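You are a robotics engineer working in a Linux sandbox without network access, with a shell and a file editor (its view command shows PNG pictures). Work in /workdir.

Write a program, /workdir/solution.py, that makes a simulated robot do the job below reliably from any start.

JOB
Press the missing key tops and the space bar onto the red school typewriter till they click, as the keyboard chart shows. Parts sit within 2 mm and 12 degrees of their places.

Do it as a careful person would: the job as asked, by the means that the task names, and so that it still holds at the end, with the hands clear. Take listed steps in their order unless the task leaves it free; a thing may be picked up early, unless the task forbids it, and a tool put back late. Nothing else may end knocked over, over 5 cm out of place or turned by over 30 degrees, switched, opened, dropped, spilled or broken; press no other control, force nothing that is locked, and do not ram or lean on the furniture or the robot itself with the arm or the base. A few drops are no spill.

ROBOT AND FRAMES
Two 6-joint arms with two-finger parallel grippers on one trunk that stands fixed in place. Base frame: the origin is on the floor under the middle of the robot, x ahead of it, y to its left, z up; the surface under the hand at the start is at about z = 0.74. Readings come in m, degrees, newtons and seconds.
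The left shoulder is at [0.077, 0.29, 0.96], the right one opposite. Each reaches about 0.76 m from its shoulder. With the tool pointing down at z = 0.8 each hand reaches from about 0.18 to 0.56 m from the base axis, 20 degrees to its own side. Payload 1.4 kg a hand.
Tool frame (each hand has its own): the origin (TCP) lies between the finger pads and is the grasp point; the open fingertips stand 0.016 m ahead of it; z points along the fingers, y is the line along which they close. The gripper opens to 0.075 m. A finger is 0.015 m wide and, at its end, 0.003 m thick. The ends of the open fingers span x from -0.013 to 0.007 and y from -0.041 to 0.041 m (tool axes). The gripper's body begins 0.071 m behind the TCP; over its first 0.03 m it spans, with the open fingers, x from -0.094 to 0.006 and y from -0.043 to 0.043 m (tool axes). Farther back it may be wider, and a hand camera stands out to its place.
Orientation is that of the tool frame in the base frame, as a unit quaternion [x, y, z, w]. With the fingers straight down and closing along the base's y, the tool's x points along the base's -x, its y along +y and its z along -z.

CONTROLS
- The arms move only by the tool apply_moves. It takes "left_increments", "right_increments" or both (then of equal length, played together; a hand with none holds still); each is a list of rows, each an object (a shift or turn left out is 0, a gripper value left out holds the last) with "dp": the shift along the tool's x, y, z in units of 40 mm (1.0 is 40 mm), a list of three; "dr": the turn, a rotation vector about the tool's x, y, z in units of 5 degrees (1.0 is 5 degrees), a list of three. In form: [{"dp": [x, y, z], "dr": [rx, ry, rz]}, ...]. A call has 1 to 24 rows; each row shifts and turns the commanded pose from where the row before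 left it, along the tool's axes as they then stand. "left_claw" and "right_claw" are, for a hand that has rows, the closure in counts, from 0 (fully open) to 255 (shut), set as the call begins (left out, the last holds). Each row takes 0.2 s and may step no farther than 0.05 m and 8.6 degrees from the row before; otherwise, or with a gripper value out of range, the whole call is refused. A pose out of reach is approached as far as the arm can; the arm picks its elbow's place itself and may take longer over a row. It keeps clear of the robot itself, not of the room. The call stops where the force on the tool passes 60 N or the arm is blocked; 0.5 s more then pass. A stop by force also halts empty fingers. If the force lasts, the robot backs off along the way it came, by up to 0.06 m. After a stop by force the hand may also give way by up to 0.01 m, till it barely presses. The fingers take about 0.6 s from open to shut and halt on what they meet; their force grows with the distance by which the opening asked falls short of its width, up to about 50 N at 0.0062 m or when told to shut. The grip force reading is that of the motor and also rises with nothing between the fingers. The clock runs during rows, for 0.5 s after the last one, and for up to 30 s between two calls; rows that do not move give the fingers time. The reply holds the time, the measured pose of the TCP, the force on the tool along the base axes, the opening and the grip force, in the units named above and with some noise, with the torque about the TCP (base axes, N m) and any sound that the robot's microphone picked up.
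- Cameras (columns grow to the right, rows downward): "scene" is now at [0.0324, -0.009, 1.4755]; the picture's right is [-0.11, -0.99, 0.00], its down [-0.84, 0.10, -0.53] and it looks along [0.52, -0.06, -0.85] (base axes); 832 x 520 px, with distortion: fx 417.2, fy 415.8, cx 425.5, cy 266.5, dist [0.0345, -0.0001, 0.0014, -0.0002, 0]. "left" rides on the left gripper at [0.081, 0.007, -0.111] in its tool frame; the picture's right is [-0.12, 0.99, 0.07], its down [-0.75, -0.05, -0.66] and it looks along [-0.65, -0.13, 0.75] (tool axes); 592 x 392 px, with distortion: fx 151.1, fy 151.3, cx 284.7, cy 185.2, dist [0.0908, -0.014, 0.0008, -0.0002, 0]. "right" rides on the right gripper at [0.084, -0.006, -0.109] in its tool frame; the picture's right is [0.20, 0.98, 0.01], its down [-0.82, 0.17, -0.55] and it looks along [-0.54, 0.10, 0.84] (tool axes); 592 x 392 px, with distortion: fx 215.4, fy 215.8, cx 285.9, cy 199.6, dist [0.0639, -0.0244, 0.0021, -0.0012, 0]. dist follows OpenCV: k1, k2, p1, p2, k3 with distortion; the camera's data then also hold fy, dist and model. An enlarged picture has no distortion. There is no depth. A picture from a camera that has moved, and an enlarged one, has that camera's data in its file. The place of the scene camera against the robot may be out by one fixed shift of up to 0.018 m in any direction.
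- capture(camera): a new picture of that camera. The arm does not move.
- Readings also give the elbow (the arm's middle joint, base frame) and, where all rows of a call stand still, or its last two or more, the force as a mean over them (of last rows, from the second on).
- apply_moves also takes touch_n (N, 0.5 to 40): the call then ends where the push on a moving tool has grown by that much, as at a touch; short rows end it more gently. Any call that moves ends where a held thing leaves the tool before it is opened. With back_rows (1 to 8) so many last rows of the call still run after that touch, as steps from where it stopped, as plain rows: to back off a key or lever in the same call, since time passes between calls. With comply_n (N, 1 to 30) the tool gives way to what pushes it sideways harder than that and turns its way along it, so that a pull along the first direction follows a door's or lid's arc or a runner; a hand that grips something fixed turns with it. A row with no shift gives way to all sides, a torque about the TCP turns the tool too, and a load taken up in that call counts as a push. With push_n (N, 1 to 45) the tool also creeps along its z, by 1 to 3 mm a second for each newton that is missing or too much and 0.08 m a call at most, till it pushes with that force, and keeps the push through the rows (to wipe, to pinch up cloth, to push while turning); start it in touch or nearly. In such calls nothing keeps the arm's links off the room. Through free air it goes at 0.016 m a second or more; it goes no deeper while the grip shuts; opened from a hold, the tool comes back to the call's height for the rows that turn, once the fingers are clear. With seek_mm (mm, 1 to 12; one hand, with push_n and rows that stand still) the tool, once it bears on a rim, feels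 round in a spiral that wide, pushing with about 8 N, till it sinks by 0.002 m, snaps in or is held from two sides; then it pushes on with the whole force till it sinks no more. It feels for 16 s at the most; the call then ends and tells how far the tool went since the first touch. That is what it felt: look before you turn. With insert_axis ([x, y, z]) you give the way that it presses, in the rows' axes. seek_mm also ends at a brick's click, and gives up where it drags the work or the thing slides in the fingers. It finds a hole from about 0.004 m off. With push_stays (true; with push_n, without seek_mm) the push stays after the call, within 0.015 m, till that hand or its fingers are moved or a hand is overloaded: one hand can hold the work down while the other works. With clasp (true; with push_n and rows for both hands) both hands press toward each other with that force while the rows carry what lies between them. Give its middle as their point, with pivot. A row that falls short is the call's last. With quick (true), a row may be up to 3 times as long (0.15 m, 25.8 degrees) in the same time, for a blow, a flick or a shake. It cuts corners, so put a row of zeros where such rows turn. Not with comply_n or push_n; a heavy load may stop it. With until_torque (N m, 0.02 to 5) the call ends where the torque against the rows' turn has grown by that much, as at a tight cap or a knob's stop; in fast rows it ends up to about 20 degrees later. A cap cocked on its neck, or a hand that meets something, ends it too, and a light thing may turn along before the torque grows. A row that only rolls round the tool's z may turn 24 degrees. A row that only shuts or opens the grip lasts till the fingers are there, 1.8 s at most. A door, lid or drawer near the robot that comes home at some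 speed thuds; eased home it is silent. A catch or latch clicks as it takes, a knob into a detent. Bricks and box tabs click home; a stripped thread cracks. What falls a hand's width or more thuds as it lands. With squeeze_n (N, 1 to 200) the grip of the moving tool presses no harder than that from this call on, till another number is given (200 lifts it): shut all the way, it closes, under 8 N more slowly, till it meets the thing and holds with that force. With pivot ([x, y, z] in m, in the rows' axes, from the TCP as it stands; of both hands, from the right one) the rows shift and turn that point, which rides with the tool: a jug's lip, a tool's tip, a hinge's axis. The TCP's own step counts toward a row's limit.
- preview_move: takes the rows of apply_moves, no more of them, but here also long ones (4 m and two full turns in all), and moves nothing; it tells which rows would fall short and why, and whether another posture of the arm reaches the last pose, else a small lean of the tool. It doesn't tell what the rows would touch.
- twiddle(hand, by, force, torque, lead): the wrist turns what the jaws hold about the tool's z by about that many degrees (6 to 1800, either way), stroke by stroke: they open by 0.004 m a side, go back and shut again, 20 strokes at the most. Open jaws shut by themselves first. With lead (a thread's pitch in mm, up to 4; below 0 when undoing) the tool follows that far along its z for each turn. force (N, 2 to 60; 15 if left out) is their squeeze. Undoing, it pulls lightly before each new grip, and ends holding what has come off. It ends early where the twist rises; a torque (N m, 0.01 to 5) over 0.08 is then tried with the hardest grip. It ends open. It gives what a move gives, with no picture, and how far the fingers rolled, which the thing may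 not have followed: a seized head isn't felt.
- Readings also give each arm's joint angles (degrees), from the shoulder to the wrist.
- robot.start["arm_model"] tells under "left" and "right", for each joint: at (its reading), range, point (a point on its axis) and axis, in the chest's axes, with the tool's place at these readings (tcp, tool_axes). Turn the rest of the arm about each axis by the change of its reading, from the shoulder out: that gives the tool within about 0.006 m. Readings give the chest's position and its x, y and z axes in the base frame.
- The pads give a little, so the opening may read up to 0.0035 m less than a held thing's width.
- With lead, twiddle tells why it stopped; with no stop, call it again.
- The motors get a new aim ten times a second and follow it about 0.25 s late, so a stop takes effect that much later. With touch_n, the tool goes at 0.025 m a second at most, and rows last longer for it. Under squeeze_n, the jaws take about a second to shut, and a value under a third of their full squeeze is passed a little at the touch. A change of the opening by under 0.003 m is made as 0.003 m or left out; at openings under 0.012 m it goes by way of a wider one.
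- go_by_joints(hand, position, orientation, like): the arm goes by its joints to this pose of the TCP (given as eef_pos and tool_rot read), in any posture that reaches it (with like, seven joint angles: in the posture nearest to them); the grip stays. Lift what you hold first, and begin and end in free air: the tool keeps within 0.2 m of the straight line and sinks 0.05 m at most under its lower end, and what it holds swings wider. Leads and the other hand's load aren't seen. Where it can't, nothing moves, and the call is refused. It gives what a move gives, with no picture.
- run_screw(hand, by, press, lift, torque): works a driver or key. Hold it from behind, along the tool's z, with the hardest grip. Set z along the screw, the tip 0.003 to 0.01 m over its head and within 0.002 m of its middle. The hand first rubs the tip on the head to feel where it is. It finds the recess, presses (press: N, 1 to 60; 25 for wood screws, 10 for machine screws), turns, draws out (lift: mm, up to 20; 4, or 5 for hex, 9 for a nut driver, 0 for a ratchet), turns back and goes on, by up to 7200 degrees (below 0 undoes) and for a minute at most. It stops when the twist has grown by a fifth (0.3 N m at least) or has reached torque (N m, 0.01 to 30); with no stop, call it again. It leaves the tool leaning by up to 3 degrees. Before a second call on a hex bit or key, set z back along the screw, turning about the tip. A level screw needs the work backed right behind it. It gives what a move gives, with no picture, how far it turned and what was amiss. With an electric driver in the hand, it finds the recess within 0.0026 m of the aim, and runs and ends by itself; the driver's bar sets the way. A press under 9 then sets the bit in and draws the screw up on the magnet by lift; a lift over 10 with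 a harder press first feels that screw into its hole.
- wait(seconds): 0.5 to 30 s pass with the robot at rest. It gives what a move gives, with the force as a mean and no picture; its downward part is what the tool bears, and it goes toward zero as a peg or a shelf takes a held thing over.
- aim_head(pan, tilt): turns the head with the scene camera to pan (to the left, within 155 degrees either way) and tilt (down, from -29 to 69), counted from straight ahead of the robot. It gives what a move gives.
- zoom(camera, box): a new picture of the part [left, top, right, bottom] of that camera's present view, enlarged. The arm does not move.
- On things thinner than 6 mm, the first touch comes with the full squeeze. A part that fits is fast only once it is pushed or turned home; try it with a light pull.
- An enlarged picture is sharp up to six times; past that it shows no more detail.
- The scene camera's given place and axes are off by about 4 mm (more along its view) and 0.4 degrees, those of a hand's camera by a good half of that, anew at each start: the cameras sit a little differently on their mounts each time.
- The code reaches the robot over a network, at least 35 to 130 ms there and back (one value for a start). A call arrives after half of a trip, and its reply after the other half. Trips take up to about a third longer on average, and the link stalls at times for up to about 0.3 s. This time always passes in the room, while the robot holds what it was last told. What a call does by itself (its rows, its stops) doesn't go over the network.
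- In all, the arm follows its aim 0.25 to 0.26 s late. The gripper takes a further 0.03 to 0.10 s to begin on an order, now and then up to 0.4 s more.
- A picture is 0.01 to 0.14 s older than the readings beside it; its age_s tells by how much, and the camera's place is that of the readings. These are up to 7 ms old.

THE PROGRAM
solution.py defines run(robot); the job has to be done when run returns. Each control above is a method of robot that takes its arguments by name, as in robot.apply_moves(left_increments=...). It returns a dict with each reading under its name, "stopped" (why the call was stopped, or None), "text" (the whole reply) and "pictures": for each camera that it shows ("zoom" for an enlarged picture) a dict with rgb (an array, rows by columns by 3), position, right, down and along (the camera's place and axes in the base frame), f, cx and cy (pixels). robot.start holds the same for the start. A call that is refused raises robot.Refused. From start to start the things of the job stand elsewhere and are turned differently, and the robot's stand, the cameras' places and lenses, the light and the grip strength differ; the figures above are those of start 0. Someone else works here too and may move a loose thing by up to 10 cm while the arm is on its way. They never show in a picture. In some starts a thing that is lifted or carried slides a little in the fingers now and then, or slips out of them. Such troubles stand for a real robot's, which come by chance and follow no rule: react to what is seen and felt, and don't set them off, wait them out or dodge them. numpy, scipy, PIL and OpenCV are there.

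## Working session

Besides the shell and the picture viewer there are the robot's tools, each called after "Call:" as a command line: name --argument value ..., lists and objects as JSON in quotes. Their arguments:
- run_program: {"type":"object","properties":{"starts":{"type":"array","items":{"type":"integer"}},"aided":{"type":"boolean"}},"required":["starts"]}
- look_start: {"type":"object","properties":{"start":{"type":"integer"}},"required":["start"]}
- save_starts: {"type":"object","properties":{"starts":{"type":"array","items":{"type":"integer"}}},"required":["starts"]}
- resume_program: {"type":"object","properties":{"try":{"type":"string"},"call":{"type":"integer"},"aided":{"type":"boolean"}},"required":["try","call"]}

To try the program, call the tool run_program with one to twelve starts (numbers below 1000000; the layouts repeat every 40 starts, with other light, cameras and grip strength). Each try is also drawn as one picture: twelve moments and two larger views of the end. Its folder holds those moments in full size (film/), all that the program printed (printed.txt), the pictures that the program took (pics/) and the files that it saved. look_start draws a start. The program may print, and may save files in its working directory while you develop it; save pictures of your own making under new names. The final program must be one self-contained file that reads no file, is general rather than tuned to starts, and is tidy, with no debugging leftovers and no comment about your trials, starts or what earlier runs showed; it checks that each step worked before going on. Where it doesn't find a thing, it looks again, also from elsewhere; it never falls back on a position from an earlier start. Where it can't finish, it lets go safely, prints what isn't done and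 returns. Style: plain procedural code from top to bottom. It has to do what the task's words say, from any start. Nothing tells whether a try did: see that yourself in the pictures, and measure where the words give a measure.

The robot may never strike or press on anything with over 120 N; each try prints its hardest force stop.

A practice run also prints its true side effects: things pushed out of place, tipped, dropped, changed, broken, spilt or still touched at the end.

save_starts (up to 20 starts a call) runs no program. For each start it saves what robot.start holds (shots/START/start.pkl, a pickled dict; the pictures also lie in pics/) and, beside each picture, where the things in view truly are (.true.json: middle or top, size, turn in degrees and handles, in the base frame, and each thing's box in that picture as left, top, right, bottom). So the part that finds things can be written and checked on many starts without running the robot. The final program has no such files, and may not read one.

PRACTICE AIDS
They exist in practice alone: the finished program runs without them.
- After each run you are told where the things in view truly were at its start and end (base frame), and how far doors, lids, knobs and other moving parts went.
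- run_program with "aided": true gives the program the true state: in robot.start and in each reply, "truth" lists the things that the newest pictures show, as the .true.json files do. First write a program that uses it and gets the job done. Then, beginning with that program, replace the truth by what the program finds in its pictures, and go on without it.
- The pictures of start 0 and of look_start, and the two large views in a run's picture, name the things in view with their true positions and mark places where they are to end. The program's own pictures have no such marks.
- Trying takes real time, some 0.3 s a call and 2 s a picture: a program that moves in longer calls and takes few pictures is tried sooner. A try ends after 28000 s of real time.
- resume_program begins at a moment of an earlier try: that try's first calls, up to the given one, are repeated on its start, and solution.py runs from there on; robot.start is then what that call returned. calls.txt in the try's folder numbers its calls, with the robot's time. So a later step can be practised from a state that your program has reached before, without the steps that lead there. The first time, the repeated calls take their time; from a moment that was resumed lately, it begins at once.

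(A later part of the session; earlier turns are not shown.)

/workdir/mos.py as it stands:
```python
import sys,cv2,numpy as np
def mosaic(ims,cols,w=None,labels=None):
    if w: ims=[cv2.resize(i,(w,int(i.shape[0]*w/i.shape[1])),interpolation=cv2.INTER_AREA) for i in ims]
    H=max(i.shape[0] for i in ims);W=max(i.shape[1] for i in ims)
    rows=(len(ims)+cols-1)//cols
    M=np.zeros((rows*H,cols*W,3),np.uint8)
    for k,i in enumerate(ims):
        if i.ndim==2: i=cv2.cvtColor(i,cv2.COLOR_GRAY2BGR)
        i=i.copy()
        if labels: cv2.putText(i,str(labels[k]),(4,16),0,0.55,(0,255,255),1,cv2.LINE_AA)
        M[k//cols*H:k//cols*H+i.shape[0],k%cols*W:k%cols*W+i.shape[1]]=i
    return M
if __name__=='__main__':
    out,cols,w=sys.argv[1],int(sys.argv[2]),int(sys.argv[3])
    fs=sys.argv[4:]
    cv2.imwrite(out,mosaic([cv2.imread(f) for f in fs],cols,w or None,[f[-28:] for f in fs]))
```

```bash
cd /workdir; cat dev/p4.py dev/p5.py
```

```text
# ---------------------------------------------------------------- choosing hands and grips

def grip_pose(quarter, lean, depth=4.3):
    """The tool in the frame of a part that it holds by the top, across its width or, at quarter +-90, its depth."""
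    ahead = np.interp(lean, (0, 25), (-5, -2)) if depth else -2
    return turn(z=90 + quarter) @ shift(ahead, 0, -depth) @ attitude(0, lean) @ shift(*-np.array(FINGERTIP))


def grips_for(part):
    """(cost, grip). From the front the hand has to lean, for its fingers to clear the row of keys behind."""
    grips = [(8 + abs(lean - 10) / 3, grip_pose(quarter, lean)) for quarter in (90, -90) for lean in range(0, 36, 5)]
    if part.name == "space bar":
        return grips + [(cost + 18, shift(-32 * grip[1, 1]) @ grip) for cost, grip in grips]
    return grips + [(abs(lean - 28) * 0.8, grip_pose(0, lean)) for lean in range(24, 41, 4)]


def presses_for(part):
    """(cost, pose of the shut fingers). The wrist is soft: at a lean far from 13, a press shoves the typewriter away."""
    stances = list(product((90, -90), range(5, 36, 5))) + list(product((0,), range(24 if part.name in GLYPHS else 8, 41, 4)))
    return [((lean - 13) ** 2 / 12 + abs(quarter) / 6, grip_pose(quarter, lean, 0)) for quarter, lean in stances]


def ease(job, hand, thing, place, grips, height=30):
    """How much room the arm has to work at a place, and so high above it, with a grip or an array of them."""
    poses = rigid(frame_of(job, thing, hand) @ place) @ grips
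    margins = [reach_margin(hand, poses), reach_margin(hand, shift(z=height) @ poses), 8 + 3 * clearance(job, hand, poses)]
    return np.minimum(np.min(margins, axis=0), 35)


def best_hold(job, options, source, targets):
    """The hand and the grip, of (cost, grip) options, that best reach source and a target, each (thing, place)."""
    costs, grips = (np.array(column) for column in zip(*options))
    holds = []
    for hand, target in product(HANDS, targets):
        room = np.minimum(ease(job, hand, *source, grips), ease(job, hand, *target, grips))
        merit = room + 2 * np.minimum(room, 14) - costs + 3 * (hand == job.working)
        best = merit.argmax()
        holds.append(SimpleNamespace(room=room[best], merit=merit[best], hand=hand, grip=grips[best], target=target))
    return max(holds, key=lambda hold: hold.merit)


def seats_of(job, part):
    return [(job.keyboard, part.seat @ turn(z=yaw)) for yaw in ((0, 180) if part.name == "space bar" else (0,))]


def at_seat(job, part):
    return part.on is job.keyboard and norm(part.place[:3, 3] - part.seat[:3, 3]) < 1


def parts_near(job, place, span):
    """The parts on the keyboard that sit on a stem, or within a span of it in its row."""
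    return [part for part in parts_on(job, job.keyboard) if norm((part.place - place)[:2, 3] * (1, 3)) < span]


def direct_carry(job, part, source):
    return best_hold(job, grips_for(part), source, seats_of(job, part))


def lone_stems(job, parts):
    """The seats of these parts that are bare, with room for the fingers on both sides."""
    return [(job.keyboard, part.seat) for part in parts
            if part.name in list("ZXCVBNSDFGHJK") and not parts_near(job, part.seat, 25)]


def bare_pegs(job, racks):
    return [(rack, shift(*peg)) for rack in racks for peg in PEGS
            if all(norm(part.place[:2, 3] - peg[:2]) > 25 for part in parts_on(job, rack))]


def carry_via(job, part, stops):
    """The best carry to a stop, (thing, place), from which the part can later go on to its seat."""
    plans = [SimpleNamespace(room=-np.inf, merit=-np.inf)]
    for stop in stops:
        first = best_hold(job, grips_for(part), (part.on, part.place), [stop])
        second = direct_carry(job, part, stop)
        first.room, first.merit = min(first.room, second.room), min(first.merit, second.merit) - 8
        plans.append(first)
    return max(plans, key=lambda plan: plan.merit)


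def plan_carry(job, part):
    """Straight to the part's seat if one hand can do that, else to a later key's stem, for the other hand to go on."""
    plan = direct_carry(job, part, (part.on, part.place))
    if part.name in GLYPHS and plan.room < (3 if part.on is job.keyboard else 12):
        return max(plan, carry_via(job, part, lone_stems(job, job.parts[part.rank + 1:])), key=lambda plan: plan.merit)
    return plan
# ---------------------------------------------------------------- picking and pressing

def above(job, hand, thing, place, grip, height):
    return rigid(frame_of(job, thing, hand) @ place) @ shift(z=height) @ grip


def deviation(job, hand, thing, place, grip):
    """The pose, relative to a place, of a part held with this grip."""
    return inv(rigid(frame_of(job, thing, hand) @ place)) @ tool_pose(job, hand) @ inv(grip)


def lift(job, hand, thing, height, stride=7, **options):
    move(job, hand, shift(*height * unit(frame_of(job, thing, hand)[:3, 2])) @ tool_pose(job, hand), stride, **options)


def approach(job, hand, thing, place, grip, height, width=None):
    """Travel to a height above a place on a thing, and look at it from there."""
    if hand not in thing.seen:
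        overlook(job, hand, thing)
    for _ in range(4):
        travel(job, hand, above(job, hand, thing, place, grip, height), width)
        view = look(job, hand, thing, place[:3, 3])
        view and note(job, " approach", height, *job.info)  #D
        if view is None:
            overlook(job, hand, thing)
        elif norm(deviation(job, hand, thing, place, grip)[:2, 3]) < 25:
            return view
    raise Setback("lost from sight")


def look_closely(job, hand, thing, place):
    view = look(job, hand, thing, place[:3, 3], NEAR)
    if view is None:
        raise Setback("lost from sight")
    return view


def align(job, hand, thing, place, grip, height, tolerance, width=None):
    """Correct by looking till a part held with this grip would be straight above a place.

    Each correction comes in from the same side, so that the joints' friction and play stay the same.
    """
    for attempt in range(8):
        goal = above(job, hand, thing, place, grip, height)
        aside = unit(np.cross([0, 0, 1], goal[:3, 3] - shoulder_of(hand)))
        detour = shift(*2.5 * aside + [0, 0, 5]) @ goal
        follow(job, hand, line(tool_pose(job, hand), detour, 10) + [detour] + line(detour, goal, 3), width)
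        view = look_closely(job, hand, thing, place)
        off = shift(z=-height) @ deviation(job, hand, thing, place, grip)
        note(job, " align", height, off[:3, 3], turn_of(off), *job.info, "m1 a%d" % attempt)  #D
        if (abs(np.append(off[:3, 3], turn_of(off))) < np.array(tolerance) * (1 + attempt / 8)).all():
            return view
        if off[2, 3] > 2 and job.now[hand + "_force"][2] > 9:
            note(job, " blocked", job.now[hand + "_force"])  #D
            break
    raise Setback("the hand could not be brought to its place")


def width_in(job, part, grip):
    return job.size * abs(grip[:2, 1]) @ part.size[:2]


def rise_of(pose, eye, offset):
    """How far a letter stands above a pose, from the offset by which it shows there."""
    eye = apply(inv(pose), eye)
    return eye[2] * (1 - norm(eye[:2]) / norm((eye - offset)[:2]))


def inspect(job, hand, part, view):
    """How far a key stands above its place. Glare may hide its letter, so look from three sides before giving it up."""
    for aside in (0, 30, -60):
        if aside:
            move(job, hand, shift(z=12) @ tool_pose(job, hand) @ shift(y=aside))
            view = look_closely(job, hand, part.on, part.place)
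        pose = frame_of(job, part.on, hand) @ part.place
        score, offset = match_glyph(view, pose, part.name, 4)
        note(job, " inspect #%d" % job.shots, score, offset, rise_of(pose, view.eye, offset))  #D
        if score > 0.7:
            return rise_of(pose, view.eye, offset)
    part.on, part.place = None, pose
    raise Setback("it is no longer in its place")


def pick(job, hand, part, grip):
    """Take a part from where it sits. Returns the tool's pose in the part's frame."""
    thing, place, width = part.on, part.place, width_in(job, part, grip)
    spare = 7 if thing is job.keyboard else 11
    view = approach(job, hand, thing, place, grip, 35, width + spare)
    if part.name in GLYPHS:
        inspect(job, hand, part, view)
    align(job, hand, thing, place, grip, 9, (spare / 4.4, spare / 4.4, 3, 3, 3, 3))
    align(job, hand, thing, place, grip, 0, (0.8, 0.8, 0.6, 2, 2, 2))
    play(job, hand, [{}] * 6, 0, squeeze_n=6)
    job.now["stopped"] and note(job, job.now["text"])  #D
    if abs(opening(job, hand) - width) > 1.2 or look(job, hand, thing, place[:3, 3], NEAR) is None:
        note(job, " opening", opening(job, hand))  #D
        play(job, hand, [{}] * 4, width + spare)
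        raise Setback("the fingers did not close on it")
    part.on, part.clicked = hand, False
    held = inv(tool_pose(job, hand)) @ rigid(frame_of(job, thing, hand) @ place)
    note(job, " gripped", opening(job, hand), width, job.now[hand + "_grip_force"], held[:3, 3], turn_of(held @ grip), *job.info)  #D
    squared = turn(y=turn_of(held @ grip)[1]) @ inv(grip)
    squared[:3, 3] = held[:3, 3] * [1, 0, 1]
    lift(job, hand, thing, 35, 5, width=0, squeeze_n=12 if part.name in GLYPHS else 20)
    return inv(squared)


def check_hold(job, hand, part, grip):
    """The grip, corrected by how far the part has slid up or down in the fingers."""
    if part.name not in GLYPHS:
        return grip
    pose = tool_pose(job, hand) @ inv(grip) @ scaled(job.size)
    view = snap(job, hand, pose[:3, 3], 8)
    pickle.dump(dict(n=job.shots, held=pose, name=part.name), job.dump)  #D
    score, offset = match_glyph(view, pose, part.name, 9)
    note(job, " held #%d" % job.shots, opening(job, hand), job.now[hand + "_grip_force"], score, offset)  #D
    if score < 0.55 or abs(offset @ grip[:3, 1]) > 1.5:
        return grip
    return shift(z=-rise_of(pose, view.eye, offset)) @ grip


def listen(job, part):
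    """A snap tells that a part went home. After a pop, it and its neighbours have to be pressed again."""
    heard = " ".join(job.sounds)
    job.sounds.clear()
    if "pop" in heard:
        for other in parts_near(job, part.place, 70):
            other.clicked = other.pressed = False
    elif "snap" in heard and at_seat(job, part):
        part.clicked = True


def release(job, hand, part, thing, place):
    part.on, part.place = thing, place
    play(job, hand, [{}] * 4, opening(job, hand) + 4.5)
    note(job, " released", job.now[hand + "_force"], opening(job, hand))  #D
    lift(job, hand, thing, 22, 4)


def set_down(job, hand, part, grip, thing, place):
    """Lower a held part till its stem is in the socket, and let it go there.

    The camera cannot tell how the part has shifted along the line of sight, so that is where the hand feels for the stem.
    """
    tolerance = (0.7, 0.7, 1.2, 2, 2, 2) if part.name in GLYPHS else (0.7, 0.7, 1.2, 2, 0.7, 0.5)
    aim, deep = (2.2, 3.2) if part.name in GLYPHS else (0.6, 2.3)
    job.sounds.clear()
    approach(job, hand, thing, place, grip, 45)
    grip = check_hold(job, hand, part, grip)
    align(job, hand, thing, place, grip, 16, (2.5, 2.5, 3, 3, 3, 3))
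    sight = unit((grip @ job.mounts[hand])[:3, 3])
    for slide in (0, 0, 1.5, -1.5, 3, -3):
        align(job, hand, thing, place, shift(*slide * sight) @ grip, 8.5, tolerance)
        grip = check_hold(job, hand, part, grip)
        trial = shift(*slide * sight) @ grip
        for _ in range(2):
            move(job, hand, above(job, hand, thing, place, trial, aim), 2)
            look_closely(job, hand, thing, place)
            off = deviation(job, hand, thing, place, trial)
            note(job, " lower", slide, off[:3, 3], turn_of(off), job.now[hand + "_force"], *job.info)  #D
            if off[2, 3] < deep:
                release(job, hand, part, thing, place)
                listen(job, part)
                return
        lift(job, hand, thing, 9)
    raise Setback("its socket did not find the stem")


def push(job, hand, thing, force):
    down = -unit(frame_of(job, thing, hand)[:3, 2]) @ tool_pose(job, hand)[:3, :3]
    play(job, hand, [{}] * 8, push_n=force, insert_axis=down.tolist())


def press_home(job, hand, part, tips):
    """Press a part that sits on its stem with the shut fingertips, harder and harder, till it clicks."""
    keyboard, lettered = job.keyboard, part.name in GLYPHS
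    view = approach(job, hand, keyboard, part.seat, tips, 22, width=0)
    if lettered:
        part.clicked = inspect(job, hand, part, view) < (0.8 if part.clicked else 0.4)
    if not part.clicked:
        align(job, hand, keyboard, part.seat, tips, 6, (1.5, 1.5, 3, 4, 4, 4))
        push(job, hand, keyboard, 8)
        seen = look(job, hand, keyboard, part.seat[:3, 3], NEAR)
        height = deviation(job, hand, keyboard, part.seat, tips)[2, 3] if seen else 0
        note(job, " touched", deviation(job, hand, keyboard, part.seat, tips)[:3, 3], job.now[hand + "_force"], *job.info)  #D
        for force in (20, 30, 40, 45, 48, 51):
            listen(job, part)
            if part.clicked or abs(height) > 3.5:
                break
            if force <= 45:
                push(job, hand, keyboard, force)
            else:
                lift(job, hand, keyboard, -3, 1)
            note(job, " pushed", deviation(job, hand, keyboard, part.seat, tips)[:3, 3], job.now[hand + "_force"], force)  #D
        lift(job, hand, keyboard, 12 + force, 10)
        listen(job, part)
        if abs(height) > 3.5:
            part.on, part.place = (keyboard, part.seat @ shift(z=height)) if height > 0 else (None, tool_pose(job, hand))
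            raise Setback("it does not sit on its stem")
        move(job, hand, above(job, hand, keyboard, part.seat, tips, 22))
        if lettered:
            part.clicked = inspect(job, hand, part, look_closely(job, hand, keyboard, part.seat)) < (0.8 if part.clicked else 0.4)
    note(job, " SEATED", part.name.split()[-1], part.clicked)  #D
    part.pressed = part.clicked
    if not part.pressed:
        raise Setback("it did not click")
```

```bash
cd /workdir; cat dev/p6.py dev/p9.py; cat dev/sm.py dev/lg.sh dev/sh.py dev/ed.py dev/build.py
```

```text
# ---------------------------------------------------------------- sliding things within reach

def bench_of(job):
    """A level frame midway between the racks, with x toward the right one."""
    right, left = sorted((rack.level[:3, 3] for rack in job.racks), key=lambda middle: middle[1])
    return shift(*(left + right) / 2) @ turn(z=bearing_of(right - left))


def intrusion(job, poses):
    """How deep the typewriter, at these poses, would be in the room of each rack, the chart and the table's edge."""
    bench = bench_of(job)
    rooms = [(rack.level, FOOTPRINT, (-100, 100, -100, rack.back + 22)) for rack in job.racks]
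    rooms += [(bench, CARRIAGE_CORNERS, (130, 900, 220, 900)), (bench, FOOTPRINT, (-900, 900, -900, -125))]
    depths = []
    for frame, points, (left, right, front, back) in rooms:
        x, y, _ = np.moveaxis(carried(inv(frame) @ poses, points), -1, 0)
        depths.append(np.min([x - left, right - x, y - front, back - y], axis=0).max(axis=-1))
    return np.maximum(np.stack(depths, axis=-1), 0)


@lru_cache(maxsize=None)
def glides_of(*handle):
    """How the typewriter moves, step by step, if a point of it is drawn in each of many directions."""
    lever = np.subtract(handle, WEIGHT_CENTRE)
    glides = []
    for angle in np.radians(np.arange(0, 360, 15)):
        x, y = 20 * np.cos(angle), 20 * np.sin(angle)
        yaw = np.degrees((lever[0] * y - lever[1] * x) / (lever @ lever + FEET_RADIUS ** 2))
        step = shift(x, y) @ shift(*handle) @ turn(z=yaw) @ inv(shift(*handle))
        glides.append([np.linalg.matrix_power(step, count) for count in range(11)])
    return np.array(glides)


def plan_strokes(job):
    """Search for strokes that are worth their trouble, toward a place between the racks where the keys face the robot.

    Each stroke is (hand, handle, grip, glide).
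    """
    bench, start = bench_of(job), job.keyboard.level
    goal = bench @ shift(0, np.clip(540 - norm(bench[:2, 3]), 30, 110))
    allowed = intrusion(job, start)
    waiting, done, best = {"start": (0, 0, start, [])}, set(), (np.inf, [])
    while waiting and len(done) < 60:
        cell = min(waiting, key=lambda cell: waiting[cell][0])
        _, spent, pose, strokes = waiting.pop(cell)
        if spent + 5 > best[0]:
            continue
        done.add(cell)
        best = min(best, (spent + hardship(job, pose), strokes), key=lambda plan: plan[0])
        for handle, grips in typewriter_handles():
            glides, holds = glides_of(*handle[:2, 3]), list(product(HANDS, grips))
            poses, counts = pose @ glides, np.arange(glides.shape[1])
            rooms = np.array([reach_margin(hand, poses @ handle @ grip) for hand, grip in holds])
            rooms = np.minimum.accumulate(np.minimum(rooms, 30), axis=-1)
            bumps = np.maximum.accumulate(np.maximum(intrusion(job, poses) - allowed, 0).sum(axis=-1), axis=-1)
            costs = spent + 20 + 4 * bumps + (30 - rooms.max(axis=0)) / 3 + counts / 2
            off = inv(goal) @ poses
            totals = costs + norm(off[..., :2, 3], axis=-1) + 4 * abs(bearing_of(off[..., :3, 0]))
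            for way, count in np.argwhere((rooms.max(axis=0) > 10) & (counts > 1) & (bumps < 15)):
                end = poses[way, count]
                cell = (*np.round(end[:2, 3] / 30), round(yaw_of(end) / 10))
                if cell not in done and totals[way, count] < waiting.get(cell, (np.inf,))[0]:
                    hand, grip = holds[rooms[:, way, count].argmax()]
                    stroke = hand, handle, grip, glides[way, 1:count + 1]
                    waiting[cell] = totals[way, count], costs[way, count], end, strokes + [stroke]
    plan_strokes.info = len(done), best[0]  #D
    return best[1]


def typewriter_handles():
    return [(shift(*FRONT_RIM), [grip_pose(quarter, lean, 12) for lean in (20, 30, 10, 40, 50) for quarter in (90, -90)])]


def haul(job, hand, way, squeeze):
    """Bring the gripping hand along a way. The arm is soft, so its aim has to run ahead, and is taken back at the end."""
    aim = way[0]
    play(job, hand, [{}] * 3, 0, squeeze_n=squeeze)
    for _ in range(len(way) + 4):
        reached = tool_pose(job, hand)
        ahead = way[1 + np.argmin([norm((pose - reached)[:3, 3]) for pose in way]):]
        note(job, " haul", len(ahead), (aim - reached)[:3, 3], turn_of(inv(aim) @ reached), opening(job, hand), job.now[hand + "_force"])  #D
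        if not ahead or job.now["stopped"] or opening(job, hand) < 2 or norm((aim - reached)[:3, 3]) > 100:
            break
        aim = aim @ inv(reached) @ ahead[0]
        move(job, hand, ahead[0], 11)
    if not job.now["stopped"]:
        move(job, hand, tool_pose(job, hand) @ inv(aim) @ tool_pose(job, hand))


def drag(job, thing, hand, handle, grip, glide, squeeze):
    """Take a thing by a handle and slide it over the table through the poses of a glide."""
    make_room(job, hand)
    approach(job, hand, thing, handle, grip, 80, 25)
    for height in (55, 35, 20, 8, 0, 0):
        move(job, hand, above(job, hand, thing, handle, grip, height), 5)
        look(job, hand, thing, handle[:3, 3], NEAR)
    before = apply(thing.level, thing.middle)
    note(job, " at handle", yaw_of(grip) - 90, np.degrees(np.arcsin(-grip[2, 0])), deviation(job, hand, thing, handle, grip)[:3, 3], job.now[hand + "_force"], *job.info)  #D
    play(job, hand, [{}] * 6, 0, squeeze_n=6)
    held = 2 < opening(job, hand) < 20
    if held:
        start = tool_pose(job, hand)
        haul(job, hand, [start] + [thing.level @ step @ inv(thing.level) @ start for step in glide], squeeze)
        note(job, " eased", opening(job, hand), job.now[hand + "_force"], job.now[hand + "_wrist_torque"])  #D
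        remember(thing, hand, tool_pose(job, hand) @ inv(start) @ thing.seen[hand])
    play(job, hand, [{}] * 4, 25)
    lift(job, hand, thing, 80)
    if look(job, hand, thing) is None:
        overlook(job, hand, thing)
    note(job, " slid", thing.level[:3, 3], yaw_of(thing.level), *job.info, *[(t["centre"], t["yaw"]) for t in job.truth or [] if "typew" in t["name"]])  #D
    thing.slid = thing.slid + (apply(thing.level, thing.middle) - before) * [1, 1, 0]
    if not held:
        raise Setback("the fingers found no hold to slide it by")


def moved(thing, change):
    return SimpleNamespace(level=change @ thing.level, seen={hand: change @ pose for hand, pose in thing.seen.items()})


def plan_pull(job, room):
    """The shortest pull on its rack that lets the space bar be carried: zero if it needs none, None if none helps."""
    bar = job.parts[0]
    if not any(bar.on is rack for rack in job.racks):
        return np.zeros(3)
    for length, hand in product((0, 25, 35, 45, 60, 80, 100), HANDS):
        way = length * unit((shoulder_of(hand) - bar.on.level[:3, 3]) * [1, 1, 0])
        if direct_carry(job, bar, (moved(bar.on, shift(*way)), bar.place)).room > room + 5 * (length > 0):
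            return way
    return None


def hardship(job, pose):
    """What makes the work harder with the typewriter at this pose: changes of hands, slanted presses, seats out of reach."""
    trial = SimpleNamespace(**{**vars(job), "working": None, "keyboard": moved(job.keyboard, pose @ inv(job.keyboard.level))})
    total = 300 * (plan_pull(trial, 9) is None)
    for part in job.parts:
        if part.on is not None and part.on is not job.keyboard:
            seat = trial.keyboard, part.seat
            press = best_hold(trial, presses_for(part), seat, [seat])
            total += np.clip((56 - direct_carry(trial, part, (part.on, part.place)).merit) / 2, 0, 10)
            total += 300 * (press.room < 12) + max(40 - press.merit, 0) / 5
    return total


def slide_typewriter(job):
    """If the hands cannot work well on the typewriter as it stands, turn it to the robot and draw it near."""
    for _ in range(14):
        strokes = plan_strokes(job)
        note(job, "STROKES", job.keyboard.level[:3, 3], yaw_of(job.keyboard.level), [(s[0], len(s[3]), round(yaw_of(s[3][-1]))) for s in strokes], plan_strokes.info, time.process_time())  #D
        if not strokes:
            return
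        attempt(job, drag, job.keyboard, *strokes[0], 45)


def slide_rack(job, rack, way):
    """Slide a rack some way over the table, by the bare peg that best leads it."""
    ahead = unit(way @ rack.level[:3, :3])
    pegs = [peg @ shift(z=PEG_TOP) for _, peg in bare_pegs(job, [rack])]
    if not pegs:
        raise Setback("its rack has no bare peg to slide it by")
    grips = [grip_pose(0, lean, 7) for lean in (20, 30, 40)]
    hand, peg, grip = max(product(HANDS, pegs, grips), key=lambda hold: (
        ease(job, hold[0], rack, *hold[1:]) + ease(job, hold[0], rack, shift(*norm(way) * ahead) @ hold[1], hold[2])
        + hold[1][:3, 3] @ ahead / 5 - abs(np.cross(hold[1][:3, 3], ahead)[2]) / 2))
    drag(job, rack, hand, peg, grip, line(shift(), shift(*(norm(way) + 3) * ahead), 20), 15)


# ---------------------------------------------------------------- the job

def begin(robot):
    parts = [SimpleNamespace(name=name, size=PART_SIZES.get(name, KEY_SIZE), seat=shift(x + pitch * i, y, z),
                             on=None, place=None, clicked=False, pressed=False, tries=0, trouble="it was not found")
             for names, x, pitch, y, z in MISSING_ROWS for i, name in enumerate(names)]
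    for rank, part in enumerate(parts):
        part.rank = rank
    job = SimpleNamespace(robot=robot, now=robot.start, parts=parts, keyboard=None, racks=[], size=0.97,
                          mounts={}, ratios={}, working=None, sounds=[])
    job.log = open("log.txt", "w"); job.dump = open("dump.pkl", "wb"); job.shots = 0  #D
    for hand in HANDS:
        picture = robot.start["pictures"][hand]
        eye = shift(*1000 * np.array(picture["position"]))
        axes = np.transpose([picture["right"], picture["down"], picture["along"]])
        eye[:3, :3] = Rotation.from_matrix(axes).as_matrix()
        job.mounts[hand] = inv(tool_pose(job, hand)) @ eye
    return job


def attempt(job, step, *arguments):
    """Run a step. If it doesn't work out, raise the hands off the work and return what went wrong."""
    try:
        step(job, *arguments)
        return None
    except (Setback, job.robot.Refused) as setback:
        note(job, "SETBACK", setback)  #D
        for hand in HANDS:
            if tool_pose(job, hand)[2, 3] < 870:
                with suppress(Setback):
                    move(job, hand, shift(z=35) @ tool_pose(job, hand), 5)
        return str(setback)


def advance(job, part, plan=None):
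    """Carry a part as planned, or else on toward its seat, or press it home if it is there."""
    if part.name == "space bar" and np.any(plan_pull(job, 9)):
        slide_rack(job, part.on, plan_pull(job, 9))
    source = part.on, part.place
    hold = plan or (best_hold(job, presses_for(part), source, [source]) if at_seat(job, part) else plan_carry(job, part))
    note(job, "PRESS" if at_seat(job, part) else "PART", part.name, hold.hand, hold.room, yaw_of(hold.grip) - 90, np.degrees(np.arcsin(-hold.grip[2, 0])), hold.target[1][:2, 3], time.process_time())  #D
    if hold.room < 3:
        raise Setback("it is out of reach")
    make_room(job, hold.hand)
    if hold.hand not in job.keyboard.seen:
        overlook(job, hold.hand, job.keyboard)
    elif at_seat(job, part):
        press_home(job, hold.hand, part, hold.grip)
    elif hold.target[0] is job.keyboard and any(other is not part for other in parts_near(job, hold.target[1], 5)):
        raise Setback("its stem is taken")
    else:
        grip = pick(job, hold.hand, part, hold.grip)
        for target in (hold.target, hold.target, source, source):
            if part.on == hold.hand:
                part.trouble = attempt(job, set_down, hold.hand, part, grip, *target) or part.trouble


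def errand(job, part):
    """A carry that a key needs before its turn, or None.

    It leaves its peg if that is wanted as a handle. It changes racks, by way of a stem, if no stem to change hands on
    will be left at its turn.
    """
    if part.name not in GLYPHS or part.on is None or at_seat(job, part):
        return None
    bar_waits = np.any(plan_pull(job, 9))
    pegs = [] if bar_waits else bare_pegs(job, job.racks)
    if part.on is job.keyboard:
        plan = carry_via(job, part, pegs)
    elif any(not at_seat(job, other) for other in parts_on(job, job.keyboard)):
        return None
    elif (bar_waits and part.on is job.parts[0].on and np.allclose(part.place[:3, 3], PEGS[7])
          or plan_carry(job, part).room < 10 and any(direct_carry(job, part, peg).room > 14 for peg in pegs)):
        plan = carry_via(job, part, lone_stems(job, [other for other in job.parts[-9:] if other is not part]))
    else:
        return None
    return plan if plan.room > 9 else None


def fit_parts(job, tries):
    """Fill each row from the right: between two fitted keys the fingers would have no room to let go."""
    while not any(part.on in list(HANDS) for part in job.parts):
        if sum(part.pressed for part in job.parts) >= LIMIT: break  #D
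        waiting = [part for part in job.parts if part.on is not None and not part.pressed and part.tries < tries]
        if not waiting:
            return
        errands = ((part, errand(job, part)) for part in waiting[1:] if waiting[0].on is not job.keyboard)
        part, plan = next((entry for entry in errands if entry[1]), (waiting[0], None))
        part.tries += 1
        part.trouble = attempt(job, advance, part, plan) or part.trouble


def run(robot):
    cv2.setNumThreads(1)
    job = begin(robot)
    for _ in range(3):
        trouble = attempt(job, survey) or attempt(job, calibrate_both)
        if not trouble:
            break
    if not trouble:
        slide_typewriter(job)
        fit_parts(job, 10)
        for rack, _ in product(job.racks, range(3)):
            if norm(rack.slid) > 35:
                attempt(job, slide_rack, rack, -rack.slid)
    for hand in HANDS:
        attempt(job, park, hand)
    for part in job.parts:
        if not part.pressed:
            print(f"Not fitted: {part.name} ({trouble or part.trouble})")
import sys,re,glob
for run in sys.argv[1:]:
  for d in sorted(glob.glob('/workdir/runs/%s/log.txt'%run)):
    t=open(d).read();ok=0;fs=[];out=[];seq=[]
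    for b in re.split(r'\n(?= *[\d.]+ (?:PART|PRESS|STROKES|FETCH))',t)[1:]:
        m=re.match(r' *([\d.]+) (PART|PRESS) (space bar|\S+) (\S)\S+ (\S+) (\S+) (\S+)',b)
        snd=re.findall(r"heard'?:? '?([a-z, ]+)",b);sb=re.findall(r'SETBACK (.*)',b);ns=re.findall(r'#(\d+)',b) or ['?']
        if not m:
            if sb: out.append('  '+b.strip()[:22]+' #%s-%s '%(ns[0],ns[-1])+'; '.join(sb))
            continue
        low=re.findall(r'lower (\S+) \[ *(\S+) +(\S+) +(\S+?) *\]',b);pu=re.findall(r'pushed .* (\d+)\n',b+'\n');ins=re.findall(r'inspect #\d+ (\S+) .* (\S+)\n',b+'\n')
        if m[2]=='PRESS' and 'SEATED' in b: fs.append(pu[-1] if pu else '8' if 'touched' in b else '-')
        if 'gripped' in b: seq.append(m[3][:2]+('' if abs(float(m[6]))<1 else "'"))
        if not sb and 'pop' not in snd and len(low)<=2 and 'limit' not in b and all(float(i[0])>.7 for i in ins): continue
        o='  %s %s %s %s q%.0f l%.0f #%s-%s '%(m[1],m[2],m[3],m[4],float(m[6]),float(m[7]),ns[0],ns[-1])+' '.join([*re.findall(r'opening (\S+)',b)[:1],*['%s:%.1f'%(x[0],float(x[3])) for x in low],*re.findall(r'limit at \d+',b)[:1],','.join(snd),*sb,*['i%s/%s'%i for i in ins]])
        if len(out)<9 and (not out or o.split()[1:4]!=out[-1].split()[1:4]): out.append(o)
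    print('==',d.split('/')[-2],*re.findall(r'\d size (\S+)\n',t),'drags',t.count(' at handle'),' '.join(seq),'|',' '.join('%sx%d'%(f,fs.count(f)) for f in sorted(set(fs))));out and print('\n'.join(out))
#!/bin/bash
awk -v a=$2 -v b=$3 '$1+0>=a && $1+0<=b' /workdir/runs/$1/log.txt | sed -E "s/ +/ /g; s/\[ /[/g; s/ \]/]/g; s/'stopped': //; s/stopped in row [0-9]+ \([a-z]+ hand\)://; s/the (left|right) tool went since the first touch/went/" | cut -c1-${4:-150}
# usage: sh.py cols width RUN n n RUN n ...
import sys,cv2,numpy as np,glob
sys.path.insert(0,'/workdir/dev')
from rec import Run
cols,w=int(sys.argv[1]),int(sys.argv[2]);ims=[]
for a in sys.argv[3:]:
    if '_' in a: R=Run(a);continue
    ns=range(int(a.split('-')[0]),int(a.split('-')[-1])+1)
    for n in ns:
        im=np.ascontiguousarray(R.view(n).rgb.astype(np.uint8)[...,::-1]);im=cv2.resize(im,(w,int(w*392/592)),interpolation=cv2.INTER_AREA)
        cv2.putText(im,'%s #%d'%(R.name[-7:],n),(3,14),0,.5,(0,255,255));ims.append(im)
while len(ims)%cols: ims.append(ims[0]*0)
cv2.imwrite('/workdir/tmp/a.png',np.vstack([np.hstack(ims[i:i+cols]) for i in range(0,len(ims),cols)]))
import re
def sub(f,a,b):
    s=open(f).read();assert s.count(a)==1,(f,a,s.count(a));open(f,'w').write(s.replace(a,b))
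def func(f,name,new):
    s=open(f).read();m=re.search(r'^def %s\(.*?(?=^\n\n|\Z)'%name,s,re.S|re.M);assert m,name
    open(f,'w').write(s[:m.start()]+(new.strip('\n')+'\n' if new.strip() else '')+s[m.end()+(0 if new.strip() else 2):])
import sys,glob,re
s=''.join(open(f).read() for f in sorted(glob.glob('/workdir/dev/p[0-9].py')))
s=s.replace('@GLYPHS\n',open('/workdir/dev/glyphs.txt').read()).rstrip('\n')+'\n'
open('/workdir/dev/core.py','w').write(s)
if 'clean' in sys.argv: s=re.sub(r'\n{4,}','\n\n\n',''.join(l for l in s.splitlines(True) if not l.rstrip().endswith('#D')))
open('/workdir/solution.py','w').write(s)
compile(s,'solution.py','exec')
```

```bash
cd /workdir; dev/lg.sh 027_start44 80 140 200; echo; sed -n 1,200p runs/027_start44/calls.txt | awk 'NR>95 && NR<125' | cut -c1-200
```

```text
 83.2 approach 45 #42 (17, 17, 0, 0, 0.14) [-6.2, -0.1, -2.0]
 85.2 align 16 [-0.45 1.33 -0.11] [-0.11 0.34 0.14] #43 (15, 15, 0, 0, 0.19) [0.6, 0.0, 0.1] m1 a0
 86.8 align 8.5 [-0.65 0.39 -0.01] [0.27 -0.04 0.02] #44 (15, 15, 0, 0, 0.18) [0.4, 0.1, -0.1] m1 a0
 88.4 lower 0 [0.45 -0.38 1.01] [0.29 -0.19 0.03] [0.0, 0.8, 3.0] #45 (15, 15, 0, 0, 0.18) [-0.7, -0.7, -0.5]
 90.0 released [-0.9, -1.0, 1.8] 18.8
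 91.8 PRESS space bar right 35.0 -90.0 15.0 [8. -124.6] 9.07
 99.5 ! {'right hand out of reach, ': 'row 7 (row 7: joint 6 at its end (1 is at the shoulder); short by 0.001 m and 3.0 degrees)'}
 101.8 ! {'right hand out of reach, ': 'row 8 (row 8: joint 6 at its end (1 is at the shoulder); short by 0.013 m and 2.0 degrees)'}
 104.2 ! {'right hand out of reach, ': 'row 9 (row 9: joint 6 at its end (1 is at the shoulder); short by 0.035 m and 3.0 degrees)'}
 106.9 ! {'right hand out of reach, ': 'row 10 (row 10: joint 6 at its end (1 is at the shoulder); short by 0.037 m and 3.0 degrees)'}
 106.9 SETBACK the hand did not get there
 109.2 PRESS space bar right 35.0 -90.0 15.0 [8. -124.6] 9.3
 111.8 ! {'right hand out of reach, ': 'row 10 (row 10: joint 6 at its end (1 is at the shoulder); short by 0.018 m and 2.0 degrees)'}
 114.3 ! {'right hand out of reach, ': 'row 9 (row 9: joint 6 at its end (1 is at the shoulder); short by 0.018 m and 1.0 degrees)'}
 116.0 ! {'right hand out of reach, ': "row 5 (row 5: the arm would meet the robot's body; short by 0.016 m and 0.0 degrees)"}
 116.8 ! {'right hand out of reach, ': "row 1 (row 1: the arm would meet the robot's body; short by 0.021 m and 0.0 degrees)"}
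 116.8 SETBACK the hand did not get there
 116.8 PRESS space bar right 35.0 -90.0 15.0 [8. -124.6] 9.48
 118.9 ! {'right hand out of reach, ': 'row 7 (row 7: joint 6 at its end (1 is at the shoulder); short by 0.02 m and 2.0 degrees)'}
 120.6 ! {'right hand out of reach, ': "row 5 (row 5: the arm would meet the robot's body; short by 0.006 m and 0.0 degrees)"}
 121.5 ! {'right hand out of reach, ': "row 1 (row 1: the arm would meet the robot's body; short by 0.02 m and 5.0 degrees)"}
 123.0 ! {'right hand out of reach, ': "row 4 (row 4: the arm would meet the robot's body; short by 0.023 m and 4.0 degrees)"}
 123.0 SETBACK the hand did not get there
 123.0 PRESS space bar right 35.0 -90.0 15.0 [8. -124.6] 9.67
 125.3 ! {'right hand out of reach, ': 'row 8 (row 8: joint 6 at its end (1 is at the shoulder); short by 0.017 m and 2.0 degrees)'}
 127.8 ! {'right hand out of reach, ': 'row 9 (row 9: joint 6 at its end (1 is at the shoulder); short by 0.024 m and 2.0 degrees)'}
 130.3 ! {'right hand out of reach, ': 'row 9 (row 9: joint 6 at its end (1 is at the shoulder); short by 0.02 m and 1.0 degrees)'}
 131.9 ! {'right hand out of reach, ': "row 5 (row 5: the arm would meet the robot's body; short by 0.015 m and 0.0 degrees)"}
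 131.9 SETBACK the hand did not get there
 131.9 PRESS space bar right 35.0 -90.0 15.0 [8. -124.6] 9.85
 134.2 ! {'right hand out of reach, ': 'row 8 (row 8: joint 6 at its end (1 is at the shoulder); short by 0.019 m and 2.0 degrees)'}
 136.7 ! {'right hand out of reach, ': 'row 9 (row 9: joint 6 at its end (1 is at the shoulder); short by 0.025 m and 2.0 degrees)'}
 139.2 ! {'right hand out of reach, ': 'row 9 (row 9: joint 6 at its end (1 is at the shoulder); short by 0.017 m and 1.0 degrees)'}

96 118.9 s apply_moves
97 120.6 s apply_moves
98 121.5 s apply_moves
99 123.0 s apply_moves
100 125.3 s apply_moves
101 127.8 s apply_moves
102 130.3 s apply_moves
103 131.9 s apply_moves
104 134.2 s apply_moves
105 136.7 s apply_moves
106 139.2 s apply_moves
107 140.8 s apply_moves
108 142.9 s apply_moves
109 145.4 s apply_moves
110 147.1 s apply_moves
111 147.9 s apply_moves
112 150.2 s apply_moves
113 152.7 s apply_moves
114 154.4 s apply_moves
115 155.2 s apply_moves
116 157.3 s apply_moves
117 158.8 s apply_moves
118 159.9 s apply_moves
119 160.8 s apply_moves
120 165.6 s apply_moves
121 165.7 s zoom
122 167.6 s apply_moves
123 167.7 s zoom
124 169.2 s apply_moves
```

```bash
cd /workdir; cat dev/rec.py dev/tp.py; cat dev/cl.py
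```

```text
import pickle,glob,json,cv2,numpy as np,sys
sys.path.insert(0,'/workdir')
from mos import mosaic
import core
from core import *
class Run:
    def __init__(s,run):
        s.name=run;d=f'/workdir/runs/{run}';s.shot={}
        with open(d+'/dump.pkl','rb') as f:
            while 1:
                try:r=pickle.load(f)
                except Exception:break
                s.shot.setdefault(r['n'],{}).update(r)
        s.files=sorted(glob.glob(d+'/pics/*_zoom.png'),key=lambda f:int(f.split('/')[-1].split('_')[0]))
    def view(s,n):
        f=s.files[n-1];p=json.load(open(f[:-4]+'.json'));p['rgb']=cv2.imread(f)[...,::-1]
        return core.make_view(p,s.shot[n]['eye'])
def bgr(a,g=0.75): return (255*(np.clip(a[...,::-1],0,255)/255.)**g).astype(np.uint8).copy()
def save(ims,cols,w,lab=None,name='a'):
    cv2.imwrite(f'/workdir/tmp/{name}.png',mosaic(ims,cols,w,lab or ['']*len(ims)))
import sys,time
from reach import layout
from core import *
def mkjob(s):
    sc,W,R=layout(s);parts=[SimpleNamespace(name=name, size=PART_SIZES.get(name, KEY_SIZE), seat=shift(x + pitch * i, y, z),on=None, place=None, clicked=False) for names, x, pitch, y, z in MISSING_ROWS for i, name in enumerate(names)]
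    [setattr(p,"rank",i) for i,p in enumerate(parts)];job=SimpleNamespace(parts=parts,size=sc,keyboard=new_keyboard(),racks=[],working=None);W[:3,3]*=1000;job.keyboard.level=W
    for h,names in (('right','B X SHIFT C J F M A H'),('left','S N K L SHIFT G V D Z')):
        r=new_rack();r.level=R[h].copy();r.level[:3,3]*=1000;job.racks.append(r)
        for n,peg in zip(names.split(),PEGS):
            p=next(p for p in parts if p.name==n and p.on is None);p.on,p.place=r,shift(*peg)
    job.racks[0].back=BOARD_BACKS[1];parts[0].on,parts[0].place=job.racks[0],shift(*BAR_PEGS)
    return job
if __name__=='__main__':
  for s in map(int,sys.argv[1:]):
    job=mkjob(s);t=time.time();P=job.keyboard.level;out=[];a0=hardship(job,P)
    for done in range(10):
        st = plan_strokes(job)
        if not st: break
        h,hd,g,gl=st[0];I=intrusion(job,P@gl).max(0);P=P@gl[-1];job.keyboard.level=P
        out.append('| %s%d,%d q%d l%d n%d/%d>(%d,%d,%d) i%d'%(h[0],hd[0,3],hd[1,3],round(yaw_of(g)-90),round(np.degrees(np.arcsin(-g[2,0]))),len(gl),len(st),*P[:2,3],yaw_of(P)+90,I.max()))
    pl=plan_pull(job,7)
    if a0>5:print(s,round(a0),*out,'=>',round(hardship(job,P)),' '.join(p.name[:2] for p in job.parts for c in [direct_carry(job,p,(p.on,p.place))] if c.room<12),'pull',None if pl is None else round(norm(pl)),'%.0fs'%(time.time()-t))
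from rec import *
R=Run(sys.argv[1]);ims=[]
for n in map(int,sys.argv[2:]):
    v=R.view(n);s=R.shot[n];pose=s['pose'] if s['pose'] is not None else s['prior']
    marks=(label_marks() if s['back'] else keyboard_marks())+[(a,b) for a,b in s['parts'] if a in GLYPHS]
    cl=glyph_clues(v,pose,marks,2.5)
    if s['back']: cl+=outline_clues(v,pose,board_corners(s['back']),v.warmth,0.1,2.5,7)
    im=bgr(v.rgb)
    for p,px,se in cl:
        e=se@(px-project(v.matrix@pose,p));cv2.circle(im,tuple(np.int32(px)),2,(0,255,0),-1);cv2.line(im,tuple(np.int32(px)),tuple(np.int32(px+15*e)),(0,0,255),2)
    ims.append(im)
save(ims,min(len(ims),3),600,sys.argv[2:])
```

```bash
cd /workdir; dev/lg.sh 027_start44 60 83 200 | grep -E "PART|PRESS|!" ; dev/lg.sh 027_start44 140 200 160 | grep -vE "out of reach" | head -20; python3 -c "
import pickle,glob
d=pickle.load(open(sorted(glob.glob('shots/*/start.pkl'))[0],'rb'))
import pprint;pprint.pprint(d['arm_model']['right'],width=200)"; cat dev/kin.py | head -60; ls runs/027_start44; cat dev/reach.py | head -30
```

```text
 62.7 PART space bar right 35.0 -90.0 10.0 [8. -124.6] 8.51
 140.8 SETBACK the hand did not get there
 140.8 PRESS space bar right 35.0 -90.0 15.0 [8. -124.6] 10.03
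 147.9 SETBACK the hand did not get there
 147.9 PRESS space bar right 35.0 -90.0 15.0 [8. -124.6] 10.23
 155.2 SETBACK the hand did not get there
 155.2 PRESS space bar right 35.0 -90.0 15.0 [8. -124.6] 10.41
 160.8 SETBACK the hand did not get there
 160.8 PART SHIFT right 35.0 0.0 28.0 [111.05 -106.2] 10.66
 165.6 approach 35 #46 (9, 9, 61, 61, 0.07) [5.2, -2.8, -1.4]
 165.6 inspect #46 0.92 [-0.09 -0.23 0.] -0.19
 167.6 align 9 [1.98 -0.31 0.37] [-0.09 0.2 0.12] #47 (8, 8, 60, 60, 0.07) [-1.4, -0.4, -0.6] m1 a0
 169.2 align 0 [0.76 0.96 0.44] [0.31 0.04 0.02] #48 (8, 8, 53, 54, 0.07) [-0.4, 0.3, 0.0] m1 a0
 170.8 align 0 [-0.15 0.16 -0.23] [-0.34 -0.21 0.07] #49 (8, 8, 53, 54, 0.07) [0.1, -0.3, -0.2] m1 a1
 173.6 gripped 16.2 15.96 7.7 [2.68 -0.13 12.6] [-0.21 -0.23 0.19] #50 (7, 7, 56, 56, 0.07) [-0.3, 0.3, 0.3]
 178.6 approach 45 #51 (20, 20, 0, 0, 0.2) [5.3, -6.3, -0.9]
 178.6 held #52 16.2 7.7 0.61 [0.14 -0.11 0.]
 180.8 align 16 [-0.35 1.03 1.69] [-0.24 -0.35 -0.27] #53 (17, 17, 0, 0, 0.22) [-0.2, -0.1, -0.4] m1 a0
 182.4 align 8.5 [0.38 -0.22 0.55] [0.34 0.08 0.11] #54 (16, 16, 0, 0, 0.24) [-0.6, -0.5, -0.2] m1 a0
 182.4 held #55 16.2 7.3 0.64 [0.12 -0.09 0.]
 184.1 lower 0 [0.14 0.25 2.43] [-0.33 0.12 0.18] [-1.8, -0.8, 5.1] #56 (14, 14, 0, 0, 0.27) [-0.1, 0.3, -0.1]
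{'at': [40.31, 9.28, 0.0, 89.16, 81.36, 89.83, 40.17],
 'axis': [[0.0, 0.0, 1.0], [-0.6469, 0.7625, 0.0], [0.0, 0.0, 0.0], [-0.6469, 0.7625, 0.0], [-0.6469, 0.7625, 0.0], [-0.7625, -0.6469, -0.0035], [0.0008, 0.0046, -1.0]],
 'point': [[0.06, -0.3, -0.0409], [0.0752, -0.287, 0.0], [0.0752, -0.287, 0.0], [0.1077, -0.2595, 0.2605], [0.2992, -0.097, 0.284], [0.3295, -0.0713, 0.2101], [0.2994, -0.0967, 0.1747]],
 'range': [[-148.0, 173.0], [-88.0, 118.0], [0.0, 0.0], [2.0, 175.0], [-88.0, 88.0], [2.0, 178.0], [-118.0, 118.0]],
 'slides': [False, False, False, False, False, False, False],
 'tcp': [0.2555, -0.0962, 0.0436],
 'tool_axes': [[-1.0, -0.0025, -0.0008], [-0.0025, 1.0, 0.0046], [0.0008, 0.0046, -1.0]]}
import numpy as np, cv2
from scipy.spatial.transform import Rotation as Rot

def rot(v): return cv2.Rodrigues(np.asarray(v,float))[0]
def rotvec(R): return Rot.from_matrix(R).as_rotvec()
def frame(R,p):
    T=np.eye(4);T[:3,:3]=R;T[:3,3]=p;return T
inv=np.linalg.inv
def unit(v): return np.asarray(v,float)/np.linalg.norm(v)
def Rz(d): return rot([0,0,np.radians(d)])
def Ry(d): return rot([0,np.radians(d),0])
def Rx(d): return rot([np.radians(d),0,0])
def tool(heading,lean):
    return Rz(heading)@Ry(-lean)@np.diag([-1.,1,-1])
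J=[0,1,3,4,5,6]
def arm_of(start,h):
    m=start['arm_model'][h]
    C=frame(np.array(start['chest axes']).T,start['chest position'])
    a=dict(at=np.array(m['at'])[J],lim=np.array(m['range'])[J])
    a['pt']=np.array(m['point'])[J]@C[:3,:3].T+C[:3,3]
    a['ax']=np.array([unit(C[:3,:3]@v) for v in np.array(m['axis'])[J]])
    a['T']=C@frame(Rot.from_matrix(np.array(m['tool_axes']).T).as_matrix(),m['tcp'])
    return a
def fk(a,q,full=False):
    T=np.eye(4);P=[];A=[]
    for p,w,d in zip(a['pt'],a['ax'],np.radians(q-a['at'])):
        P.append(T[:3,:3]@p+T[:3,3]);A.append(T[:3,:3]@w)
        R=rot(w*d);T=T@frame(R,p-R@p)
    T=T@a['T']
    return (T,np.array(P),np.array(A)) if full else T
def ik(a,G,q=None,margin=3):
    q=np.array([20,35,70,50,90,0.]) if q is None else np.array(q,float)
    lo=a['lim'][:,0]+margin;hi=a['lim'][:,1]-margin;lo[2]=22
    for i in range(40):
        T,P,A=fk(a,q,True)
        e=np.r_[G[:3,3]-T[:3,3],0.2*rotvec(G[:3,:3]@T[:3,:3].T)]
        if np.linalg.norm(e)<1e-4: return q
        Jm=np.c_[np.cross(A,T[:3,3]-P),0.2*A].T
        d=np.degrees(np.linalg.solve(Jm.T@Jm+1e-5*np.eye(6),Jm.T@e))
        q=np.clip(q+d*min(1,25/np.abs(d).max()),lo,hi)
    return None
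def pose(r,h):
    return frame(Rot.from_quat(r[h+'_tool_rot']).as_matrix(),r[h+'_eef_pos'])
def joints(r,h): return np.array(r[h+'_joint angles'])[J]
def campose(p):
    return frame(Rot.from_matrix(np.array([p['right'],p['down'],p['along']]).T).as_matrix(),p['position'])
def rows_of(T0,Ts):
    rows=[]
    for T in Ts:
        D=inv(T0)@T
        rows.append({'dp':[float(x) for x in D[:3,3]/0.04],'dr':[float(x) for x in np.degrees(rotvec(D[:3,:3]))/5]});T0=T
    return rows
def line(T0,T1,step=0.03,turn=6):
    rv=rotvec(T0[:3,:3].T@T1[:3,:3]);d=T1[:3,3]-T0[:3,3]
    n=int(max(1,np.ceil(np.linalg.norm(d)/step),np.ceil(np.degrees(np.linalg.norm(rv))/turn)))
    return [frame(T0[:3,:3]@rot(rv*i/n),T0[:3,3]+d*i/n) for i in range(1,n+1)]
class Bot:
    def __init__(s,robot,start=None):
        s.robot=robot;s.r=robot.start;st=start or robot.start
        s.arm={h:arm_of(st,h) for h in('left','right')}
calls.txt
dump.pkl
film
film.png
log.txt
pics
printed.txt
solution.py
from exp import *
import json,glob
def cik(h,T):
    s=1 if h=='right' else -1
    x,z=T[:3,0],T[:3,2]
    w=T[:3,3]-0.166*z-0.045*x-[0.06,-0.3*s,0.96]
    phi=np.arctan2(w[1],w[0]);er=np.array([np.cos(phi),np.sin(phi),0]);en=np.array([-er[1],er[0],0])
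    d=unit(z-en*(z@en));j4=w-0.074*d
    r,hz=j4@er-0.02,j4[2];D=np.hypot(r,hz);L1,L2=0.264,0.2523
    bend=np.arccos(np.clip((D*D-L1*L1-L2*L2)/(2*L1*L2),-1,1))
    q2=np.arctan2(r,hz)-np.arctan2(L2*np.sin(bend),L1+L2*np.cos(bend));q3=bend+np.radians(13.77)
    q4=np.arctan2(d@er,d[2])%(2*np.pi)-q2-q3
    q5=np.pi/2-s*np.arcsin(z@en)
    a=np.cross(en,d);q6=np.arctan2(np.cross(a,x)@z,a@x)*s
    q=np.degrees([s*phi,q2,q3,q4,q5,q6])
    return q,min((0.5163-D)*1000,(88-abs(q[3]))*2,(118-abs(q[5]))*2,(88-abs(q[4]-90))*2)
def layout(s):
    T={}
    for f in glob.glob(f'/workdir/shots/{s}/pics/*.true.json'):
        for t in json.load(open(f))['things']: T[t['name']]=t
    t=T['red school typewriter'];sc=t['size'][0]/0.35;z=t['foot_top_z'][0]
    W=frame(Rz(t['yaw']),[*t['centre'][:2],z]);R={}
    for h in RK:
        c=[(T[f'letter {n.lower()} key top'],v) for n,v in RK[h].items() if f'letter {n.lower()} key top' in T]
        if c:
            o=np.array([t['centre']-Rz(t['yaw'])@v*sc for t,v in c]);assert o.std(0).max()<0.002,s
            R[h]=frame(Rz(c[0][0]['yaw']),o.mean(0)+[0,0,0.0045])
    return sc,W,R
if __name__=='__main__':
  st=pickle.load(open('/workdir/shots/0/start.pkl','rb'))
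```

```bash
cd /workdir; python3 dev/sm.py 027_start43 027_start67 027_start77 | cut -c1-220; grep -n "LOST" runs/027_start43/log.txt | head -5
```

```text
== 027_start43 0.9322 drags 2 sp' SH' SH' SH' SH' SH' SH' SH' SH' SH' SH' M' N A' A B' V C' C X' X Z' SH L K J' H' G F' D S A | 30x1 8x17
  204.6 PART SHIFT r q90 l10 #77-96 0:2.1  lost from sight lost from sight i0.95/-0.03
  954.1 PART X r q90 l20 #401-417 0:2.5  i0.68/-0.4 i0.84/-0.49
  1332.3 PART F r q90 l30 #558-581 0:3.4 0:3.3 0:2.5  i0.87/-0.17
== 027_start67 0.9758 drags 2 A' sp' SH' N A V F' F X' X Z SH L K J' H' G F D S A | 20x12 30x2 51x1 8x1
  267.3 PART M r q90 l35 #?-?  it is out of reach
  334.9 PART B r q90 l35 #?-?  it is out of reach
  439.3 PART C r q90 l35 #?-?  it is out of reach
  446.1 PART X r q90 l30 #200-210 0:1.5  i0.65/0.11 i0.75/-0.06
  510.2 PRESS X l q0 l28 #226-229 limit at 60 snap i0.97/1.6 i0.98/0.18
  677.4 PART J r q90 l30 #302-317 0:1.3  i0.62/0.0 i0.65/-0.02 i0.71/-0.25
  737.0 PART H r q90 l35 #322-337 0:4.1 0:4.1 0:2.9  i0.69/-0.06 i0.75/0.13
== 027_start77 0.9637 drags 1 sp' SH M' N A' A B' V C' X' Z SH L K J' H' G F' D S A | -x7 20x1 8x17
  141.4 PART SHIFT r q0 l24 #51-99 0:5.0 0:5.2 0:4.8 0:4.7 1.5:3.7 1.5:3.7 -1.5:6.4 -1.5:6.3 3:3.5 3:3.4 -3:7.2 -3:7.1 0:4.8 0:4.8 0:3.1  its socket did not find the stem i0.91/-0.31
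  378.2 PART B r q90 l25 #163-179 0:4.0 0:3.9 0:2.2  i0.88/0.35
  504.7 PART X r q90 l35 #215-231 0:5.0 0:5.0 0:2.4  i0.57/-0.17 i0.77/0.08
  824.8 PART F r q90 l30 #357-380 0:4.2 0:4.2 0:4.0 0:4.0 1.5:2.4  i0.74/-0.12
  955.6 PART A l q0 l28 #419-430 0:1.4 pop,snap i0.97/-0.05
114: 231.1   LOST #85 (6, 6, 0, 0, 0.26) None
118: 236.6   LOST #88 (6, 6, 0, 0, 0.24) None
139: 274.2   LOST #105 (6, 6, 0, 0, 0.26) None
143: 279.6   LOST #108 (5, 5, 0, 0, 0.54) None
165: 318.7   LOST #126 (6, 6, 0, 0, 0.26) None
```

```bash
cd /workdir; python3 dev/sh.py 3 500 027_start43 82 84 85; dev/lg.sh 027_start43 222 233 140
```

```text
 222.9 gripped 12.2 12.12 9.4 [1.33 -0.46 11.78] [0.36 0.03 0.04] #82 (9, 11, 43, 44, 0.12) [-0.2, 0.4, 0.2]
 229.0 approach 45 #83 (13, 13, 0, 0, 0.22) [8.6, 8.6, -1.6]
 229.0 held #84 12.2 9.2 0.6 [-0.03 0.19 0.]
 231.1 LOST #85 (6, 6, 0, 0, 0.26) None
 231.1 SETBACK lost from sight
```

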